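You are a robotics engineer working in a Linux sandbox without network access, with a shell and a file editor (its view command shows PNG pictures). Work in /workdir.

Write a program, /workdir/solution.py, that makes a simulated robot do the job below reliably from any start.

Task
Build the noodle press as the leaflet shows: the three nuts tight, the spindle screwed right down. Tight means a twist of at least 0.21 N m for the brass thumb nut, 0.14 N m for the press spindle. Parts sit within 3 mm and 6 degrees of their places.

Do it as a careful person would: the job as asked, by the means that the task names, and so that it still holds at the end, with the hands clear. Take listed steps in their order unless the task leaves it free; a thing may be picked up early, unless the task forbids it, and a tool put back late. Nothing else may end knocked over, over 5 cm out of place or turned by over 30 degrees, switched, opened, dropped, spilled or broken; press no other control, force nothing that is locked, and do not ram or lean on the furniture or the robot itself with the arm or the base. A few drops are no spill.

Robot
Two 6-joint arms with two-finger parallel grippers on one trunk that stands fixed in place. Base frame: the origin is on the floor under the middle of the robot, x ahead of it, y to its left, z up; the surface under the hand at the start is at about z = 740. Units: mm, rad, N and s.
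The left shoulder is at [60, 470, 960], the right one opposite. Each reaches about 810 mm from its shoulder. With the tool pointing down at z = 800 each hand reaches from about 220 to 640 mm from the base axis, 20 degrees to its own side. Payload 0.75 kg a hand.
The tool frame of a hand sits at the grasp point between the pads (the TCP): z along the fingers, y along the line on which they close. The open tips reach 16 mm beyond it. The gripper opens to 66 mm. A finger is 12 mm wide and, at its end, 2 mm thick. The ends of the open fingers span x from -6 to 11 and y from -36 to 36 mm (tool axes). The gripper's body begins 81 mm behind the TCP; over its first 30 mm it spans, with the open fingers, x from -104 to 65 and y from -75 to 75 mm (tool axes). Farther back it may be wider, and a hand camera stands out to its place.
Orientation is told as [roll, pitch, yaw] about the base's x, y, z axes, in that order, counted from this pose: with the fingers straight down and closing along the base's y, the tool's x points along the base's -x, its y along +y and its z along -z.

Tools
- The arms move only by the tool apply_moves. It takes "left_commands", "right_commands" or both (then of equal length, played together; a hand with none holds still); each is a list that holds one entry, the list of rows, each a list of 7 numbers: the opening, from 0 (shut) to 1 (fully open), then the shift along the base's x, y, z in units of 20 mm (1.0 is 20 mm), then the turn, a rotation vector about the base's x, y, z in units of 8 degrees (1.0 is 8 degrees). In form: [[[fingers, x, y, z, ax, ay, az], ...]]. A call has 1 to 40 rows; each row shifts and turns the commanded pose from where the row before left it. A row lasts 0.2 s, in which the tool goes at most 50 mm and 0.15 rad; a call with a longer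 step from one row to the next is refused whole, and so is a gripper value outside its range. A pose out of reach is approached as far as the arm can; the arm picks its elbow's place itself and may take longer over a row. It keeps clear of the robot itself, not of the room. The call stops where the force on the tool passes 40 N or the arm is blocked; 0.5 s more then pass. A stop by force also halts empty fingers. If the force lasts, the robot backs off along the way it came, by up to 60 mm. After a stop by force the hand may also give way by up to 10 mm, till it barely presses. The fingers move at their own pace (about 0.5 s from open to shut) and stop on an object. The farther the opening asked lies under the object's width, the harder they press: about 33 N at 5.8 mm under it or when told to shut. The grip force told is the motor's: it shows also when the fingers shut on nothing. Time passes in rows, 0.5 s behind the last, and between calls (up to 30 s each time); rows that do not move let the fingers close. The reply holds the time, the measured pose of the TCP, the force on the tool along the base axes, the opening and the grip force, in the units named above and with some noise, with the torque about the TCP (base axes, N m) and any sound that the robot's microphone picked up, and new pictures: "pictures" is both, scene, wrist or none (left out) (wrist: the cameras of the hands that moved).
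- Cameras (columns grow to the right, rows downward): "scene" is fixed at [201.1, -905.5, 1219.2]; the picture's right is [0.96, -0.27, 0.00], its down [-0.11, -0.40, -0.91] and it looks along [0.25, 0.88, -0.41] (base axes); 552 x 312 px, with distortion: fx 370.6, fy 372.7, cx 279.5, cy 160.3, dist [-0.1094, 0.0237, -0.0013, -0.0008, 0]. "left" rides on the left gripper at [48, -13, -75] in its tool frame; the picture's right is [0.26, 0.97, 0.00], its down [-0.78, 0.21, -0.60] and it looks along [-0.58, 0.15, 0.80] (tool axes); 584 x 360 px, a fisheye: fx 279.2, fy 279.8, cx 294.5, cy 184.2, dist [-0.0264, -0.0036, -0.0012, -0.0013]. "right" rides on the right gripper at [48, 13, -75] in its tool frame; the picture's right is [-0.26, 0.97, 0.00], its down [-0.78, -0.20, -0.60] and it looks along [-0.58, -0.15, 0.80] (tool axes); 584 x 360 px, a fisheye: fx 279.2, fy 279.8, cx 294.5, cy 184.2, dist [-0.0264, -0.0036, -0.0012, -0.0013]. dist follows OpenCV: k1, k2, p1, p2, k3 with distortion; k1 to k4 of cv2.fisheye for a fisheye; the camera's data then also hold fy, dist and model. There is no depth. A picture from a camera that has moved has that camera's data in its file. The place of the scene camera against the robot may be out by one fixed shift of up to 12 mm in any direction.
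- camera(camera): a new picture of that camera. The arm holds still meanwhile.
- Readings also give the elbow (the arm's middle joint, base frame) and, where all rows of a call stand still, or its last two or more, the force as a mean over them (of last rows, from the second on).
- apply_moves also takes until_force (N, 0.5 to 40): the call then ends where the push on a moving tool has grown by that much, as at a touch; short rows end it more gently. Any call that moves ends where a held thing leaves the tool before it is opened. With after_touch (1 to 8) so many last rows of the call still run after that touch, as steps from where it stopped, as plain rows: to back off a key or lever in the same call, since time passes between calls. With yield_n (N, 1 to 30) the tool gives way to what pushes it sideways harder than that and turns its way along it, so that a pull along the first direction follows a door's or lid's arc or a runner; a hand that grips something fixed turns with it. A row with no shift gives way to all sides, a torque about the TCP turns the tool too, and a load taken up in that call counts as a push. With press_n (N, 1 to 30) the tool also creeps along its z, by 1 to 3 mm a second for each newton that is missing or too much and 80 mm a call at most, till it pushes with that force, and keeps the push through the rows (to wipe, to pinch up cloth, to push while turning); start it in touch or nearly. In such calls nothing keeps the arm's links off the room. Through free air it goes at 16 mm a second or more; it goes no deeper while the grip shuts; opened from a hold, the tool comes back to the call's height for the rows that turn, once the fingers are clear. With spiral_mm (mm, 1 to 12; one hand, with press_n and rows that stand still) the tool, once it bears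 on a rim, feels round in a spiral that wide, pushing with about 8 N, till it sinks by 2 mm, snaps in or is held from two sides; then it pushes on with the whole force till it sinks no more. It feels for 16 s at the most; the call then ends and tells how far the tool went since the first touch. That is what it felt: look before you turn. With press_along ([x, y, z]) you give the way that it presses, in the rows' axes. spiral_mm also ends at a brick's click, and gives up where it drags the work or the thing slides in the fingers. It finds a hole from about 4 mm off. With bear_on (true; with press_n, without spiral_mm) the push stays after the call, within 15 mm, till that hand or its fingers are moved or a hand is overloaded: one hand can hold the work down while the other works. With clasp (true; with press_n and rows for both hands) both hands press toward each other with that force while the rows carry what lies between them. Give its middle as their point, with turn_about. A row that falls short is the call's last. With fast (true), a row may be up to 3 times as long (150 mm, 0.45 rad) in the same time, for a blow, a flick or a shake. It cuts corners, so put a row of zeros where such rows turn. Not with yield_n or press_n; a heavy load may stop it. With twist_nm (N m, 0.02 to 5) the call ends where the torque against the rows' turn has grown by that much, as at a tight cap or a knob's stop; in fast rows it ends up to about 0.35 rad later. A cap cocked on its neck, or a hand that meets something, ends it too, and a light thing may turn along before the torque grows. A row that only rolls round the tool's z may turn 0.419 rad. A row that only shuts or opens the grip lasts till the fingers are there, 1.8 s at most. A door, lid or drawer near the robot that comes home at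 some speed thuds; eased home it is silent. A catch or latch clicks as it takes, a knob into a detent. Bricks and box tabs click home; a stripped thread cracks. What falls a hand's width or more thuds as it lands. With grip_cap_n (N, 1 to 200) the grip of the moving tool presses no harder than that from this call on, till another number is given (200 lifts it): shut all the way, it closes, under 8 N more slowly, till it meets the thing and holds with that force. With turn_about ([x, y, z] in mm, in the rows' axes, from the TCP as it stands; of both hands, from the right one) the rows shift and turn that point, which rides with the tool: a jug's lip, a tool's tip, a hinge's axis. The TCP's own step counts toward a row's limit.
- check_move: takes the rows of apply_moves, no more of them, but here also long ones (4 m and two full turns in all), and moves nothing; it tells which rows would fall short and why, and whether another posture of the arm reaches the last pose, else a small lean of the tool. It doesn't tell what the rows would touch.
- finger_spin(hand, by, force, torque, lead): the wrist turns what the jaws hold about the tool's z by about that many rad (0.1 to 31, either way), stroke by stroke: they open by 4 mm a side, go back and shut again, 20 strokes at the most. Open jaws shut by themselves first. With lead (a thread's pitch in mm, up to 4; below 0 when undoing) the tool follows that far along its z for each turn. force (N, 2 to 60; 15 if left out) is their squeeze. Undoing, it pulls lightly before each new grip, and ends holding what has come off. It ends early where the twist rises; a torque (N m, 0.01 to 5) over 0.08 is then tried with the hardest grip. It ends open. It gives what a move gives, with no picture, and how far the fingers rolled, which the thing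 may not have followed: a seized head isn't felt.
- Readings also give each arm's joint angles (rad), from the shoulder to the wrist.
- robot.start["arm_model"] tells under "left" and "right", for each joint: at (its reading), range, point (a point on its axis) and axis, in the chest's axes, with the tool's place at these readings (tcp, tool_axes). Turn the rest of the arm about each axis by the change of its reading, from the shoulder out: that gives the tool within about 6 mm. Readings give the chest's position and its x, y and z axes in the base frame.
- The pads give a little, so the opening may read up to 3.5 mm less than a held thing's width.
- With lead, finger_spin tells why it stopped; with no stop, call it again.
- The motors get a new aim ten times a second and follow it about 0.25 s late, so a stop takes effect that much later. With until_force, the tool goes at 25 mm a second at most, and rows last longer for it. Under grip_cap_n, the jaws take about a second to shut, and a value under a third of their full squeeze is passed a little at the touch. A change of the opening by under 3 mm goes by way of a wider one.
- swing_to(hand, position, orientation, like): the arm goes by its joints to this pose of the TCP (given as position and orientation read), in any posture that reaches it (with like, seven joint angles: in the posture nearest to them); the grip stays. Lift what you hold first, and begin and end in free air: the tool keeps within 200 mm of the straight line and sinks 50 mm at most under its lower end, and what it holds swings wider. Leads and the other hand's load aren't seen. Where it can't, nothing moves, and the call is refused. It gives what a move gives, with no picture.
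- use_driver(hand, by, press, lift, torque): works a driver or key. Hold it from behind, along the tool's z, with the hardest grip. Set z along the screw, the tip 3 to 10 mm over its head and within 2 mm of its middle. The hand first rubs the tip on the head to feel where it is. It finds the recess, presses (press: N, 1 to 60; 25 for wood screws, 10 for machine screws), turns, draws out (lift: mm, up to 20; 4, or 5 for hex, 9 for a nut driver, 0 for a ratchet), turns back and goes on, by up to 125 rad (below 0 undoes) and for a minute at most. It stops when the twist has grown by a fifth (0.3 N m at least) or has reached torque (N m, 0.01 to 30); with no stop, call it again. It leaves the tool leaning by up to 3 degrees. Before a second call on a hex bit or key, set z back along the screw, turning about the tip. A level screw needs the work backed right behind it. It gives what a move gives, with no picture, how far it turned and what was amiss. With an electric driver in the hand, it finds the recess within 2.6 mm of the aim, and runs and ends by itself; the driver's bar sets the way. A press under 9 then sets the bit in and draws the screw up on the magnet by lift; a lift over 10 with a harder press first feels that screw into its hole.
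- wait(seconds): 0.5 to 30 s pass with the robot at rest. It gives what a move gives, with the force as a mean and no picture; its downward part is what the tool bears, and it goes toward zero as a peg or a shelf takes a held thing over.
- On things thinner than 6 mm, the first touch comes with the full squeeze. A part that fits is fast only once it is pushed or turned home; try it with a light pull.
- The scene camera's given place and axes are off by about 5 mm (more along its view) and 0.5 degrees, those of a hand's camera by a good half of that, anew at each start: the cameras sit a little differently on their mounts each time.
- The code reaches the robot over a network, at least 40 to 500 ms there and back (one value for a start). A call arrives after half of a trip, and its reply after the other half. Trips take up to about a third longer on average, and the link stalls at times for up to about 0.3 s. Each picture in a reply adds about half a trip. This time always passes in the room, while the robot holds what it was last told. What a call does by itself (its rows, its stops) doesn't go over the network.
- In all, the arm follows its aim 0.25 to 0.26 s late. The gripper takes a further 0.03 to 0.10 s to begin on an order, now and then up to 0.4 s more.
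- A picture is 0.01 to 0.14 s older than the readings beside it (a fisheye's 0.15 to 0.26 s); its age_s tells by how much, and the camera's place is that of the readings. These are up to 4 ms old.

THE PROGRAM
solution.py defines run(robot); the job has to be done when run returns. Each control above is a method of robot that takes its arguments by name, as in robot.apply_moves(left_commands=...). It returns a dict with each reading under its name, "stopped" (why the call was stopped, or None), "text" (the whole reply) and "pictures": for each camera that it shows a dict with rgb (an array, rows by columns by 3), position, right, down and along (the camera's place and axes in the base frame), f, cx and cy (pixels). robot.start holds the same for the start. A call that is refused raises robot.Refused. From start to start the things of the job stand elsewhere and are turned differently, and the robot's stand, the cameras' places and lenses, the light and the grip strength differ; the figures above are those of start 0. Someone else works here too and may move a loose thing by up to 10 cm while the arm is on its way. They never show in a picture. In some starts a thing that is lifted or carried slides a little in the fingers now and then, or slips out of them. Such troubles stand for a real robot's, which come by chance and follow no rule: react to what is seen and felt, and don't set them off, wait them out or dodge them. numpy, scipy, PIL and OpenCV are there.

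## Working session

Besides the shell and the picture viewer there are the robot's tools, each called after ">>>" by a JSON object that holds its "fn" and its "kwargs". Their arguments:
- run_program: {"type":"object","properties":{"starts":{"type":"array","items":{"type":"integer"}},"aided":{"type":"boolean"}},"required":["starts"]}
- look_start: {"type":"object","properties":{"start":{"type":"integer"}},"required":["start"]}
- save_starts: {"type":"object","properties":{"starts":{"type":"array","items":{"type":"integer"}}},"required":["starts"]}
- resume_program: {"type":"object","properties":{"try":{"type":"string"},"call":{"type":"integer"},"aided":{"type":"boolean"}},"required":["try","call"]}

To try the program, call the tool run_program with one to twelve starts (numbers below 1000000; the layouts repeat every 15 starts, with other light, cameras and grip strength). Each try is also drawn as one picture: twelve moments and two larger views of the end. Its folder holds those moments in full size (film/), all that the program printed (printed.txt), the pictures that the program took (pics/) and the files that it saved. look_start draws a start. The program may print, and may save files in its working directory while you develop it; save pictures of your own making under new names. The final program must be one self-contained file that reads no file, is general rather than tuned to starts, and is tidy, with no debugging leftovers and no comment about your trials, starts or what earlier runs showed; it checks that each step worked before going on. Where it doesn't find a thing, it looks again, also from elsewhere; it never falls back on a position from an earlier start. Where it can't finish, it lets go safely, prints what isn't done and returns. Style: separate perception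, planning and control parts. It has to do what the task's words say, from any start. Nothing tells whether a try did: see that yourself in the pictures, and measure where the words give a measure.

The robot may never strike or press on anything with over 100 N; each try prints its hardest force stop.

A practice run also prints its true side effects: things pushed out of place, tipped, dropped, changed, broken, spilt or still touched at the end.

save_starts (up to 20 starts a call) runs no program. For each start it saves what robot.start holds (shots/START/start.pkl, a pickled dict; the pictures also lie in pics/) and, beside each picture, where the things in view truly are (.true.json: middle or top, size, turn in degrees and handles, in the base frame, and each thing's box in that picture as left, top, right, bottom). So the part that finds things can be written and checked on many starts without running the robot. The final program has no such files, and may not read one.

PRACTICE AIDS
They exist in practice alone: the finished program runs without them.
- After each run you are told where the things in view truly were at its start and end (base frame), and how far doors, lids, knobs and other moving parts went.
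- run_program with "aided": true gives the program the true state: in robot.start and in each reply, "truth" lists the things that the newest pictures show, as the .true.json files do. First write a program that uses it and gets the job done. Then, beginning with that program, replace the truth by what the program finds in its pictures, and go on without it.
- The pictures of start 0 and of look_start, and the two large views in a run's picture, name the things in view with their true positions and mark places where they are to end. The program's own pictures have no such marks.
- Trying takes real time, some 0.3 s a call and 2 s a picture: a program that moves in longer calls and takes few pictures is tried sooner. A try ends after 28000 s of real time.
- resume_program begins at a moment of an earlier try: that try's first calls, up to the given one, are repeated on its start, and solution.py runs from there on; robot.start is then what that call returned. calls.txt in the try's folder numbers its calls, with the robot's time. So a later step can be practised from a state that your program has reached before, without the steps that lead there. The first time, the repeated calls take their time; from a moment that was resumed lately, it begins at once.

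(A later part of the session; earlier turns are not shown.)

View /workdir/view/a.png

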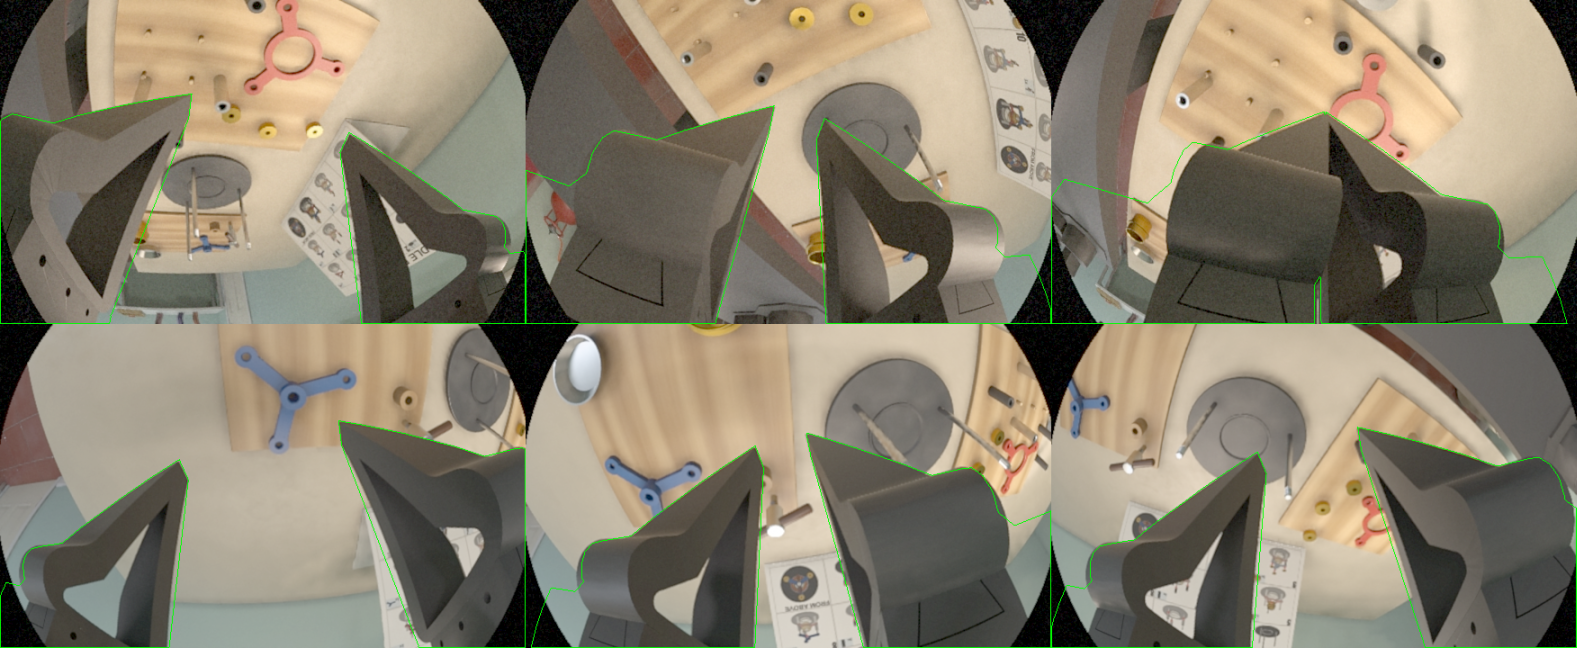

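```bash
cd /workdir; ls -la . src tools dev runs | head -120; cat src/00_head.py src/10_geometry.py
```

```text
.:
total 56
drwxr-xr-x 10 agent agent  4096 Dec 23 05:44 .
drwxr-xr-x 22 root  root   4096 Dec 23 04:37 ..
drwxr-xr-x  2 agent agent  4096 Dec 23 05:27 dev
drwxr-xr-x  2 agent agent  4096 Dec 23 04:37 pics
drwxr-xr-x 31 agent agent  4096 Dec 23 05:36 runs
drwxr-xr-x 17 agent agent  4096 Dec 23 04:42 shots
-rw-r--r--  1 agent agent 13870 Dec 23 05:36 solution.py
drwxr-xr-x  2 agent agent  4096 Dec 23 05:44 src
drwxr-xr-x  3 agent agent  4096 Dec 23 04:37 start0
drwxr-xr-x  2 agent agent  4096 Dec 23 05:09 tools
drwxr-xr-x  2 agent agent  4096 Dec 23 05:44 view

dev:
total 24
drwxr-xr-x  2 agent agent 4096 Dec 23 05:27 .
drwxr-xr-x 10 agent agent 4096 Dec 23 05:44 ..
-rw-r--r--  1 agent agent 3424 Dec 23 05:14 arm0.py
-rw-r--r--  1 agent agent 5712 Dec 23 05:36 arm1.py
-rw-r--r--  1 agent agent 2091 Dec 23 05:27 cal.py

runs:
total 124
drwxr-xr-x 31 agent agent 4096 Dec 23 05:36 .
drwxr-xr-x 10 agent agent 4096 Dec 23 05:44 ..
drwxr-xr-x  3 agent agent 4096 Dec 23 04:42 002_start1
drwxr-xr-x  4 agent agent 4096 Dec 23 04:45 003_start0
drwxr-xr-x  4 agent agent 4096 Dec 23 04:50 004_start0
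drwxr-xr-x  4 agent agent 4096 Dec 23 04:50 004_start15
drwxr-xr-x  4 agent agent 4096 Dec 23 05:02 005_start13
drwxr-xr-x  4 agent agent 4096 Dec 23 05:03 005_start19
drwxr-xr-x  4 agent agent 4096 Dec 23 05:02 005_start2
drwxr-xr-x  4 agent agent 4096 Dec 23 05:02 005_start3
drwxr-xr-x  4 agent agent 4096 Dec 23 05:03 005_start7
drwxr-xr-x  4 agent agent 4096 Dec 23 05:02 005_start8
drwxr-xr-x  4 agent agent 4096 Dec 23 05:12 006_start2
drwxr-xr-x  4 agent agent 4096 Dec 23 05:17 007_start2
drwxr-xr-x  4 agent agent 4096 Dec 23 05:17 007_start3
drwxr-xr-x  4 agent agent 4096 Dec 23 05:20 008_start2
drwxr-xr-x  4 agent agent 4096 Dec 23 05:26 009_start2
drwxr-xr-x  4 agent agent 4096 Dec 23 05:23 009_start3
drwxr-xr-x  4 agent agent 4096 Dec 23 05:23 009_start7
drwxr-xr-x  4 agent agent 4096 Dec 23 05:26 009_start8
drwxr-xr-x  4 agent agent 4096 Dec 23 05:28 010_start3
drwxr-xr-x  4 agent agent 4096 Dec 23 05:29 010_start7
drwxr-xr-x  4 agent agent 4096 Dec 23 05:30 010_start8
drwxr-xr-x  4 agent agent 4096 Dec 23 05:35 011_start2
drwxr-xr-x  4 agent agent 4096 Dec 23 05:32 011_start3
drwxr-xr-x  4 agent agent 4096 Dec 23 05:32 011_start7
drwxr-xr-x  4 agent agent 4096 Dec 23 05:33 011_start8
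drwxr-xr-x  4 agent agent 4096 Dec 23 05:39 012_start2
drwxr-xr-x  4 agent agent 4096 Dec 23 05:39 012_start3
drwxr-xr-x  4 agent agent 4096 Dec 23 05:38 012_start7
drwxr-xr-x  4 agent agent 4096 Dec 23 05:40 012_start8

src:
total 20
drwxr-xr-x  2 agent agent 4096 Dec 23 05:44 .
drwxr-xr-x 10 agent agent 4096 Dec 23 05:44 ..
-rw-r--r--  1 agent agent  253 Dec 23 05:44 00_head.py
-rw-r--r--  1 agent agent 6662 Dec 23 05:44 10_geometry.py

tools:
total 48
drwxr-xr-x  2 agent agent 4096 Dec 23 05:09 .
drwxr-xr-x 10 agent agent 4096 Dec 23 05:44 ..
-rw-r--r--  1 agent agent 3672 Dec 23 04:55 ba.py
-rw-r--r--  1 agent agent 3062 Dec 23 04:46 base.py
-rw-r--r--  1 agent agent 2890 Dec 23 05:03 errfit.py
-rw-r--r--  1 agent agent  653 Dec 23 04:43 lay.py
-rw-r--r--  1 agent agent  825 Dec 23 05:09 lay2.py
-rw-r--r--  1 agent agent  731 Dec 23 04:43 mont.py
-rw-r--r--  1 agent agent 7755 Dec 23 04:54 shapes.py
-rw-r--r--  1 agent agent 2207 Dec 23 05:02 truecam.py
-rw-r--r--  1 agent agent 1934 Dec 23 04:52 vis.py
"""Builds the noodle press: perception, planning and control, then the job itself."""

import itertools
import math

import cv2
import numpy as np
from scipy.spatial import ConvexHull
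from scipy.spatial.transform import Rotation

cv2.setNumThreads(1)


# ======================================================================================
# Geometry: poses are 4 x 4 matrices, twists are (rotation vector, shift); mm and rad
# ======================================================================================

X, Y, Z = np.eye(3)
TURN = 2 * np.pi


def unit(v):
    v = np.asarray(v, float)
    return v / (np.linalg.norm(v, axis=-1, keepdims=True) + 1e-12)


def length(v):
    return np.linalg.norm(v, axis=-1)


def heading(v):
    return math.atan2(v[1], v[0])


def wrapped(angle, period=TURN):
    return (angle + period / 2) % period - period / 2


def rot_x(a):
    c, s = math.cos(a), math.sin(a)
    return np.array([[1, 0, 0], [0, c, -s], [0, s, c]])


def rot_y(a):
    c, s = math.cos(a), math.sin(a)
    return np.array([[c, 0, s], [0, 1, 0], [-s, 0, c]])


def rot_z(a):
    c, s = math.cos(a), math.sin(a)
    return np.array([[c, -s, 0], [s, c, 0], [0, 0, 1]])


def rotation(vector):
    return cv2.Rodrigues(np.array(vector, float))[0]


def rotation_vector(R):
    return Rotation.from_matrix(R).as_rotvec()


def swing(a, b):
    """The shortest rotation that takes direction a to direction b."""
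    axis = np.cross(a, b)
    angle = math.atan2(length(axis), np.dot(a, b))
    return rotation(angle * unit(axis if length(axis) > 1e-9 else np.cross(a, [0.6, 0.8, 0.1])))


def pose(R=np.eye(3), p=(0, 0, 0)):
    T = np.eye(4)
    T[:3, :3], T[:3, 3] = R, p
    return T


def inverse(T):
    return pose(T[:3, :3].T, -T[:3, 3] @ T[:3, :3])


def carried(T, points):
    return points @ T[:3, :3].T + T[:3, 3]


def shifted(T, shift):
    return pose(T[:3, :3], T[:3, 3] + shift)


def nudged(T, twist):
    """T turned about its own origin and shifted, both along the outer axes."""
    return pose(rotation(twist[:3]) @ T[:3, :3], T[:3, 3] + twist[3:])


def twist_between(A, B):
    """The twist for which nudged(A, twist) is B."""
    return np.r_[rotation_vector(B[:3, :3] @ A[:3, :3].T), B[:3, 3] - A[:3, 3]]


def tilt_of(T):
    return math.acos(min(1.0, max(-1.0, T[2, 2])))


def circle(count, phase=0.5):
    a = (np.arange(count) + phase) * TURN / count
    return np.stack([np.cos(a), np.sin(a), 0 * a], 1)


def grid(*axes):
    return np.stack(np.meshgrid(*axes, indexing="ij"), -1).reshape(-1, len(axes)).astype(float)


def span(reach, step):
    """Steps to either side of zero."""
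    count = int(reach / step + 1e-6)
    return np.arange(-count, count + 1) * step


# ======================================================================================
# The robot: arm kinematics and the shape of a hand
# ======================================================================================

HANDS = ("left", "right")
SIDE = {"left": 1, "right": -1}
SHOULDER = {hand: np.array([60.0, 470.0 * SIDE[hand], 960.0]) for hand in HANDS}
UPPER_ARM, ELBOW_BEND = math.hypot(300, 60), math.atan2(60, 300)
FOREARM, HAND_LENGTH = 300.0, 199.7
JOINT_LIMITS = np.array([[-3.05, -1.81, 0.035, -3.05, -1.83, -3.05], [3.05, 1.22, 3.10, 3.05, 2.19, 3.05]])
TOOL_DOWN = np.diag([-1.0, 1.0, -1.0])
FULL_OPENING = 66.0


def forward(hand, q):
    """Elbow, wrist and tool pose at the joint angles q."""
    s = -SIDE[hand]
    waist = rot_z(s * q[0])
    elbow = SHOULDER[hand] + waist @ rot_y(q[1] + ELBOW_BEND)[:, 2] * UPPER_ARM
    fore = waist @ rot_y(q[1] + q[2])
    wrist = elbow + fore[:, 2] * FOREARM
    R = fore @ rot_z(s * q[3]) @ rot_y(q[4]) @ rot_z(s * q[5])
    return elbow, wrist, pose(R, wrist + R[:, 2] * HAND_LENGTH)


def backward(hand, T):
    """Joint angles for a tool pose with the elbow up, or None if it lies out of reach."""
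    s = -SIDE[hand]
    w = T[:3, 3] - T[:3, 2] * HAND_LENGTH - SHOULDER[hand]
    d = math.sqrt(w @ w)
    if not 50 < d < UPPER_ARM + FOREARM - 0.01:
        return None
    q0, slope = heading(w), math.atan2(math.hypot(w[0], w[1]), w[2])
    q1 = slope - math.acos((UPPER_ARM ** 2 + d * d - FOREARM ** 2) / (2 * UPPER_ARM * d)) - ELBOW_BEND
    q2 = slope + math.acos((FOREARM ** 2 + d * d - UPPER_ARM ** 2) / (2 * FOREARM * d)) - q1
    M = (rot_z(q0) @ rot_y(q1 + q2)).T @ T[:3, :3]
    return np.array([s * q0, q1, q2, s * heading(M[:, 2]), tilt_of(M), s * math.atan2(M[2, 1], -M[2, 0])])


def outward(hand, p, lean=0.0, roll=0.0):
    """Tool pose at p with the fingers leaning away from the shoulder."""
    return pose(rot_z(heading(p - SHOULDER[hand])) @ rot_y(np.pi - lean) @ rot_z(roll), p)


def pose_reading(reply, hand):
    R = Rotation.from_euler("xyz", reply[hand + "_orientation"]).as_matrix() @ TOOL_DOWN
    return pose(R, reply[hand + "_position"])


def joint_reading(reply, hand, tool=None):
    """The coarse joint readings, sharpened by the finer reading of the tool's pose."""
    q = np.delete(np.array(reply[hand + "_joint angles"], float), 2)
    tool = pose_reading(reply, hand) if tool is None else tool
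    weight = np.repeat([1 / 0.001, 1 / 0.2], 3)
    here = forward(hand, q)[2]
    J = np.stack([twist_between(here, forward(hand, q + d)[2]) for d in np.eye(6) * 1e-4], 1) * weight[:, None] / 1e-4
    return q + np.linalg.solve(J.T @ J + np.eye(6) / 0.003 ** 2, J.T @ (twist_between(here, tool) * weight))


def camera_pose(picture):
    u, _, vt = np.linalg.svd(np.array([picture["right"], picture["down"], picture["along"]], float).T)
    return pose(u @ vt, picture["position"])


class Calibration:
    """What lies between an arm's readings and the true places of its tool and camera.

    The values are six joint offsets, a shift of the shoulder and a twist of the camera on its mount.
    """

    SPREAD = np.r_[np.radians([1.2, 0.4, 0.4, 3, 2.2, 3]), 7, 5, 4, np.radians([0.3] * 3), 2.5, 2.5, 2.5]

    def __init__(self, hand, start):
        self.hand = hand
        self.values = np.zeros(15)
        self.told_mount = inverse(pose_reading(start, hand)) @ camera_pose(start["pictures"][hand])

    def tool(self, q, values=None):
        values = self.values if values is None else values
        return shifted(forward(self.hand, q + values[:6])[2], values[6:9])

    def joints(self, T):
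        q = backward(self.hand, shifted(T, -self.values[6:9]))
        return None if q is None else q - self.values[:6]

    def mount(self, values=None):
        return nudged(self.told_mount, (self.values if values is None else values)[9:])

    def camera_slopes(self, q):
        """How the camera's pose changes with each of the values."""
        here = self.tool(q) @ self.mount()
        moved = [self.values + step for step in np.diag(self.SPREAD * 0.01)]
        return np.stack([twist_between(here, self.tool(q, v) @ self.mount(v)) for v in moved], 1) / (self.SPREAD * 0.01)
```

```bash
cd /workdir; cat dev/arm1.py; cat tools/base.py; cat dev/cal.py
```

```text
def expm(v): return Rot.from_rotvec(v).as_matrix()
def logm(R): return Rot.from_matrix(R).as_rotvec()
A_=np.array
def jac(h,q):
    s=1 if h=='right' else -1
    A=Rz(s*q[0]); e=SH[h]+A@Ry(q[1]+A1)@[0,0,L1]; B=A@Ry(q[1]+q[2]); w=e+B@[0,0,L2]; C=B@Rz(s*q[3]); E=C@Ry(q[4])@Rz(s*q[5])
    p=w+E[:,2]*L3
    return np.array([np.r_[np.cross(a,p-o),a] for o,a in zip([SH[h],SH[h],e,w,w,w],[s*np.eye(3)[2],A[:,1],A[:,1],s*B[:,2],C[:,1],s*E[:,2]])]).T
def sag(q):
    u=np.sin(q[1]+A1); f=np.sin(q[1]+q[2]); t=np.sin(q[1]+q[2])*np.cos(q[4])+np.cos(q[1]+q[2])*np.sin(q[4])*np.cos(q[3])
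    el=5.0*f+0.9*t
    return np.array([0,8.4*u+el,el,0,0,0])*2e-3
FR=np.array([5,10,8.5,2.5,2.5,5.5])*1e-3
class Arm:
    def __init__(s,x,h,cal=None):
        s.x=x; s.h=h; s.off=np.zeros(6); s.shift=np.zeros(3); s.grip=1.
        if cal: s.off=np.array(cal['off']); s.shift=np.array(cal['shift'])
        s.rebase(); s.cmd=(s.cmd[0],R0.copy())
    @property
    def q(s):
        q=q6(s.x.last,s.h); p,R=s.x.pose(s.h); p0,Ra=fk(s.h,q); W=np.array([1/.2]*3+[1/.001]*3)
        J=jac(s.h,q)*W[:,None]; e=np.r_[p-p0,logm(R@Ra.T)]*W
        return q+np.linalg.solve(J.T@J+np.eye(6)/.002**2,J.T@e)
    def true(s,q):
        p,R=fk(s.h,q+s.off); return p+s.shift,R
    def pose(s): return s.true(s.q)
    def ik(s,p,R):
        q=ik(s.h,np.array(p,float)-s.shift,R)
        if q is None: raise RuntimeError('unreachable %s'%p)
        return q-s.off
    def rebase(s): s.goal=s.q; s.cmd=fk(s.h,s.goal-sag(s.goal)); s.trim=np.zeros(6)
    def row(s,q):
        p,R=fk(s.h,q-sag(q)); p=p+s.trim[:3]; R=expm(s.trim[3:])@R
        r=[s.grip,*((p-s.cmd[0])/20),*(np.degrees(logm(R@s.cmd[1].T))/8)]; s.cmd=(p,R); return [float(v) for v in r]
    def send(s,rows,**k): return s.x.call('apply_moves',**{s.h+'_commands':[rows]},**k)
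    def follow(s,qs,hold=0,dither=False,**k):
        rows=[]
        for q in qs:
            rows.append(s.row(q+FR*np.clip((q-s.goal)/0.002,-1,1))); s.goal=q
        if dither: rows+=[s.row(s.goal+FR*[1,1,-1,1,-1,1]*m) for m in (2,-2,1.5,-1.5,1,-1,0)]
        rows+=[[s.grip,0,0,0,0,0,0]]*hold
        for i in range(0,len(rows),40):
            r=s.send(rows[i:i+40],**k)
            if r['stopped']: s.rebase(); return r
        return r
    def steps(s,n):
        t=np.arange(1,n+1)/n; return t if n<3 else 0.4*t+0.6*(1-np.cos(np.pi*t))/2
    def joints(s,q1,step=30,**k):
        q0=s.goal; P=[fk(s.h,q0+(q1-q0)*t) for t in np.linspace(0,1,9)]
        n=max(max(np.linalg.norm(a[0]-b[0])/step,np.linalg.norm(logm(a[1]@b[1].T))/0.085) for a,b in zip(P,P[1:]))*8
        return s.follow([q0+(q1-q0)*t for t in s.steps(int(n)+1)],**k)
    def line(s,p,R=None,step=20,**k):
        p0,Ra=s.true(s.goal); R=Ra if R is None else R; w=logm(R@Ra.T); p=np.array(p,float)
        n=int(max(np.linalg.norm(p-p0)/step,np.linalg.norm(w)/0.08))+1
        return s.follow([s.ik(p0+(p-p0)*t,expm(w*t)@Ra) for t in s.steps(n)],**k)
    def by(s,d,**k): return s.line(s.true(s.goal)[0]+d,**k)
    def err(s):
        p0,Ra=s.pose(); p,R=s.true(s.goal); return np.r_[p0-p,logm(Ra@R.T)]
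    def settle(s,tol=0.6,n=3,first=True):
        o=''
        for i in range(n):
            if i or first: s.follow([],dither=True,hold=1)
            e=s.err(); o+=f' {e[:3].round(1)}{np.linalg.norm(e[3:])*1e3:.0f}'
            if np.linalg.norm(e[:2])<tol and abs(e[2])<2.5 and np.linalg.norm(e[3:])<0.008: break
            if i<n-1: s.trim=s.trim-e*[1,1,.7,.8,.8,.8]
        print('  settle',o)
    def go(s,p,R,**k): return s.joints(s.ik(p,R),**k)
    def hand(s,g,n=1,**k):
        s.grip=g; return s.send([[g,0,0,0,0,0,0]]*n,**k)
    def show(s,tag=''):
        l=s.x.last; h=s.h; p,R=s.pose()
        print(tag,h[0],l['time_s'],p.round(1),'e',s.err()[:3].round(1),'F',l.get(h+'_contact_force'),'T',l[h+'_wrist_torque'],'w',l[h+'_gripper_width'],l[h+'_grasp_force'],l.get('stopped') or '')
    def text(s):
        print('   |',' | '.join(t for t in s.x.last['text'].split('\n') if not t.startswith(('left_','right_','chest','time_s','left joints','right joints'))))
np.set_printoptions(suppress=True,linewidth=200)
def setup(robot):
    x=X(robot); f=robot.start['left_position'][0]; cal=min(CAL.values(),key=lambda d:abs(d['key']-f))
    T={}
    for t in robot.start['truth']: T.setdefault(t['name'].split()[-1] if 'sleeve' not in t['name'] else t['name'].split()[0],[]).append(t)
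    return x,cal['n'],Arm(x,'left',cal['left']),Arm(x,'right',cal['right']),T
def rods(t):
    return [A_([t['centre'][0],t['centre'][1],889.])+Rz(np.radians(t['yaw']+a))@[70.5,0,0] for a in (90,210,330)]
def lookat(p,target,up):
    z=A_(target,float)-p; z/=np.linalg.norm(z); x=A_(up,float)-z*(z@up); x/=np.linalg.norm(x); return np.array([x,np.cross(z,x),z]).T
def tell(x,cam,*names):
    r=x.pic(cam)
    for t in r['truth']:
        if any(n in t['name'] for n in names): print('    truth',t['name'],t['centre'],t['yaw'],t['tilt'])
def park(a):
    p=[250,430*(1 if a.h=='left' else -1),1050]; a.go(p,radial(a.h,p,0))
def truth(x,cam,name,near):
    r=x.pic(cam); c=[t for t in r['truth'] if name in t['name']]
    if not c: print('    truth none'); return
    t=min(c,key=lambda t:np.linalg.norm(A_(t['centre'])-near)); print('    truth',name,t['centre'],t['yaw'],t['tilt']); return A_(t['centre'])
def roll(a,ang,hold=0,**k):
    n=int(abs(ang)/.41)+1; z=a.cmd[1][:,2]; rows=[[a.grip,0.,0.,0.,*[float(v) for v in np.degrees(z*ang/n)/8]]]*n+[[a.grip,0,0,0,0,0,0]]*hold
    r=a.send(rows,**k); a.cmd=(a.cmd[0],a.cmd[1]@Rz(ang)); a.goal=a.goal+[0,0,0,0,0,ang*(1 if a.h=='right' else -1)]
    if r['stopped']: a.rebase()
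def run(robot):
    x,n,l,r,T=setup(robot); print('start',n)
    try: globals()['t%d'%n](x,l,r,T)
    finally: x.save()
import numpy as np, cv2, pickle, time
from scipy.spatial.transform import Rotation as Rot
R0=np.diag([-1.,1,-1])
def rpy2R(o): return Rot.from_euler('xyz',o).as_matrix()@R0
def R2rpy(R): return Rot.from_matrix(R@R0).as_euler('xyz')
class X:
    def __init__(s,robot):
        s.r=robot; s.last=robot.start; s.log=[('start',robot.start)]
        s.grip={'left':1.,'right':1.}
    def pose(s,h):
        return np.array(s.last[h+'_position'],float), rpy2R(s.last[h+'_orientation'])
    def call(s,name,**k):
        t=time.time()
        r=getattr(s.r,name)(**k)
        s.log.append((name,k,r))
        if 'left_position' in r or 'right_position' in r: s.last={**s.last,**r}
        return r
    def rel(s,h,d,rv=(0,0,0),n=None,hold=0,grip=None,step=40,**k):
        d=np.array(d,float); rv=np.array(rv,float)
        if grip is not None: s.grip[h]=grip
        if n is None: n=int(max(1,np.ceil(np.linalg.norm(d)/step),np.ceil(np.linalg.norm(rv)/0.12)))
        rows=[[s.grip[h],*(d/n/20),*(np.degrees(rv)/n/8)]]*n+[[s.grip[h],0,0,0,0,0,0]]*hold
        return s.call('apply_moves',**{h+'_commands':[[[float(v) for v in r] for r in rows]]},**k)
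    def go(s,h,p,R,**k):
        p0,Ra=s.pose(h)
        return s.rel(h,np.array(p)-p0,Rot.from_matrix(R@Ra.T).as_rotvec(),**k)
    def show(s,h,tag=''):
        l=s.last
        print(tag,h,l['time_s'],l[h+'_position'],np.round(np.degrees(l[h+'_orientation']),2),'F',l[h+'_contact_force'],'T',l[h+'_wrist_torque'],'w',l[h+'_gripper_width'],l[h+'_grasp_force'],l.get('stopped'))
    def pic(s,h): return s.call('camera',camera=h)
    def save(s,f='log.pkl'): pickle.dump(s.log,open(f,'wb'))

SH={'left':np.array([60.,470,960]),'right':np.array([60.,-470,960])}
L1=np.hypot(300,60); A1=np.arctan2(60,300); L2=300.; L3=199.7
LIM=np.array([[-3.054,3.054],[-1.815,1.2217],[0.035,3.106],[-3.054,3.054],[-1.8326,2.199],[-3.054,3.054]])
def Rz(a): c,s=np.cos(a),np.sin(a); return np.array([[c,-s,0],[s,c,0],[0,0,1]])
def Ry(a): c,s=np.cos(a),np.sin(a); return np.array([[c,0,s],[0,1,0],[-s,0,c]])
def Rx(a): c,s=np.cos(a),np.sin(a); return np.array([[1,0,0],[0,c,-s],[0,s,c]])
def fk(h,q):
    s=1 if h=='right' else -1
    A=Rz(s*q[0]); p=SH[h]+A@Ry(q[1]+A1)@[0,0,L1]
    B=A@Ry(q[1]+q[2]); p=p+B@[0,0,L2]
    C=B@Rz(s*q[3])@Ry(q[4])@Rz(s*q[5])
    return p+C@[0,0,L3],C
def ik(h,p,R):
    s=1 if h=='right' else -1
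    w=np.array(p)-R[:,2]*L3-SH[h]; d=np.linalg.norm(w)
    q0=np.arctan2(w[1],w[0]); el=np.arctan2(np.hypot(w[0],w[1]),w[2])
    if d>L1+L2-0.01: return None
    a=np.arccos((L1**2+d*d-L2**2)/(2*L1*d)); b=np.arccos((L2**2+d*d-L1**2)/(2*L2*d))
    q1=el-a-A1; q2=el+b-q1
    M=(Rz(q0)@Ry(q1+q2)).T@R
    q4=np.arccos(np.clip(M[2,2],-1,1)); q3=np.arctan2(M[1,2],M[0,2]); q5=np.arctan2(M[2,1],-M[2,0])
    return np.array([s*q0,q1,q2,s*q3,q4,s*q5])
def radial(h,p,lean,roll=0):
    "tool leaning outward from the shoulder by lean, rolled about own z"
    az=np.arctan2(p[1]-SH[h][1],p[0]-SH[h][0])
    return Rz(az)@Ry(np.pi-lean)@Rz(roll)
def q6(r,h):
    q=r[h+'_joint angles']; return np.array(q[:2]+q[3:])
CAL={2: {'n': 2, 'key': 376.8, 'left': {'off': [-0.0102, -0.0043, 0.0059, 0.0344, 0.0106, 0.0041], 'rot': [-0.0033, 0.0042, 0.0003], 'mount': [-1.8, -1.1, 0.6], 'shift': [4.4, 2.0, -0.1]}, 'right': {'off': [0.0097, 0.0002, 0.0021, -0.0338, -0.0288, 0.0294], 'rot': [0.0005, -0.0057, 0.0001], 'mount': [-0.2, 2.3, 2.8], 'shift': [-6.0, 0.7, -0.0]}}, 3: {'n': 3, 'key': 360.7, 'left': {'off': [0.0149, -0.0024, -0.0002, -0.0469, 0.0163, 0.0007], 'rot': [-0.001, 0.0048, -0.0007], 'mount': [0.1, 2.2, 1.0], 'shift': [2.0, -2.4, -1.6]}, 'right': {'off': [-0.0203, 0.0003, -0.0064, 0.0576, -0.0116, -0.0367], 'rot': [-0.0025, 0.0005, -0.0007], 'mount': [1.0, -0.6, -0.1], 'shift': [-4.5, -2.5, 1.7]}}, 7: {'n': 7, 'key': 271.9, 'left': {'off': [-0.0152, 0.0067, -0.0012, 0.0544, 0.0061, -0.104], 'rot': [0.0053, -0.0033, 0.0029], 'mount': [-0.6, 0.1, 2.2], 'shift': [2.4, 2.8, 3.8]}, 'right': {'off': [-0.0071, 0.0029, -0.0037, 0.0132, 0.0418, -0.0344], 'rot': [0.0019, -0.0034, -0.0016], 'mount': [-1.2, 2.0, 2.7], 'shift': [5.7, -0.4, -1.0]}}, 8: {'n': 8, 'key': 323.6, 'left': {'off': [-0.0138, -0.0044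, -0.0002, 0.0418, -0.0003, -0.0534], 'rot': [-0.0005, -0.0006, 0.0006], 'mount': [1.5, 2.6, -3.0], 'shift': [-1.8, 2.7, -0.4]}, 'right': {'off': [-0.0122, -0.001, -0.0026, 0.0392, 0.042, -0.0154], 'rot': [-0.0012, -0.0022, -0.0017], 'mount': [-2.8, 3.3, 1.1], 'shift': [8.1, -3.0, -1.4]}}, 13: {'n': 13, 'key': 334.8, 'left': {'off': [0.0348, 0.0021, -0.008, -0.0938, -0.0447, -0.0233], 'rot': [0.0018, -0.0031, 0.0009], 'mount': [3.1, -1.7, -5.2], 'shift': [-12.3, -2.8, -1.0]}, 'right': {'off': [-0.011, 0.0054, -0.0076, 0.032, 0.0055, 0.0003], 'rot': [0.001, -0.0027, -0.0003], 'mount': [1.2, 1.4, -0.5], 'shift': [-0.4, -0.7, 3.8]}}, 19: {'n': 19, 'key': 364.8, 'left': {'off': [0.0077, 0.0038, -0.003, -0.0272, -0.0225, 0.012], 'rot': [-0.0021, -0.0038, -0.001], 'mount': [3.5, 1.5, -1.4], 'shift': [-6.9, -0.1, 1.3]}, 'right': {'off': [-0.0209, -0.0086, -0.0042, 0.0742, 0.0588, -0.0129], 'rot': [-0.0025, -0.0037, -0.0004], 'mount': [-1.2, -0.1, 0.5], 'shift': [12.4, -4.7, -3.3]}}}
```

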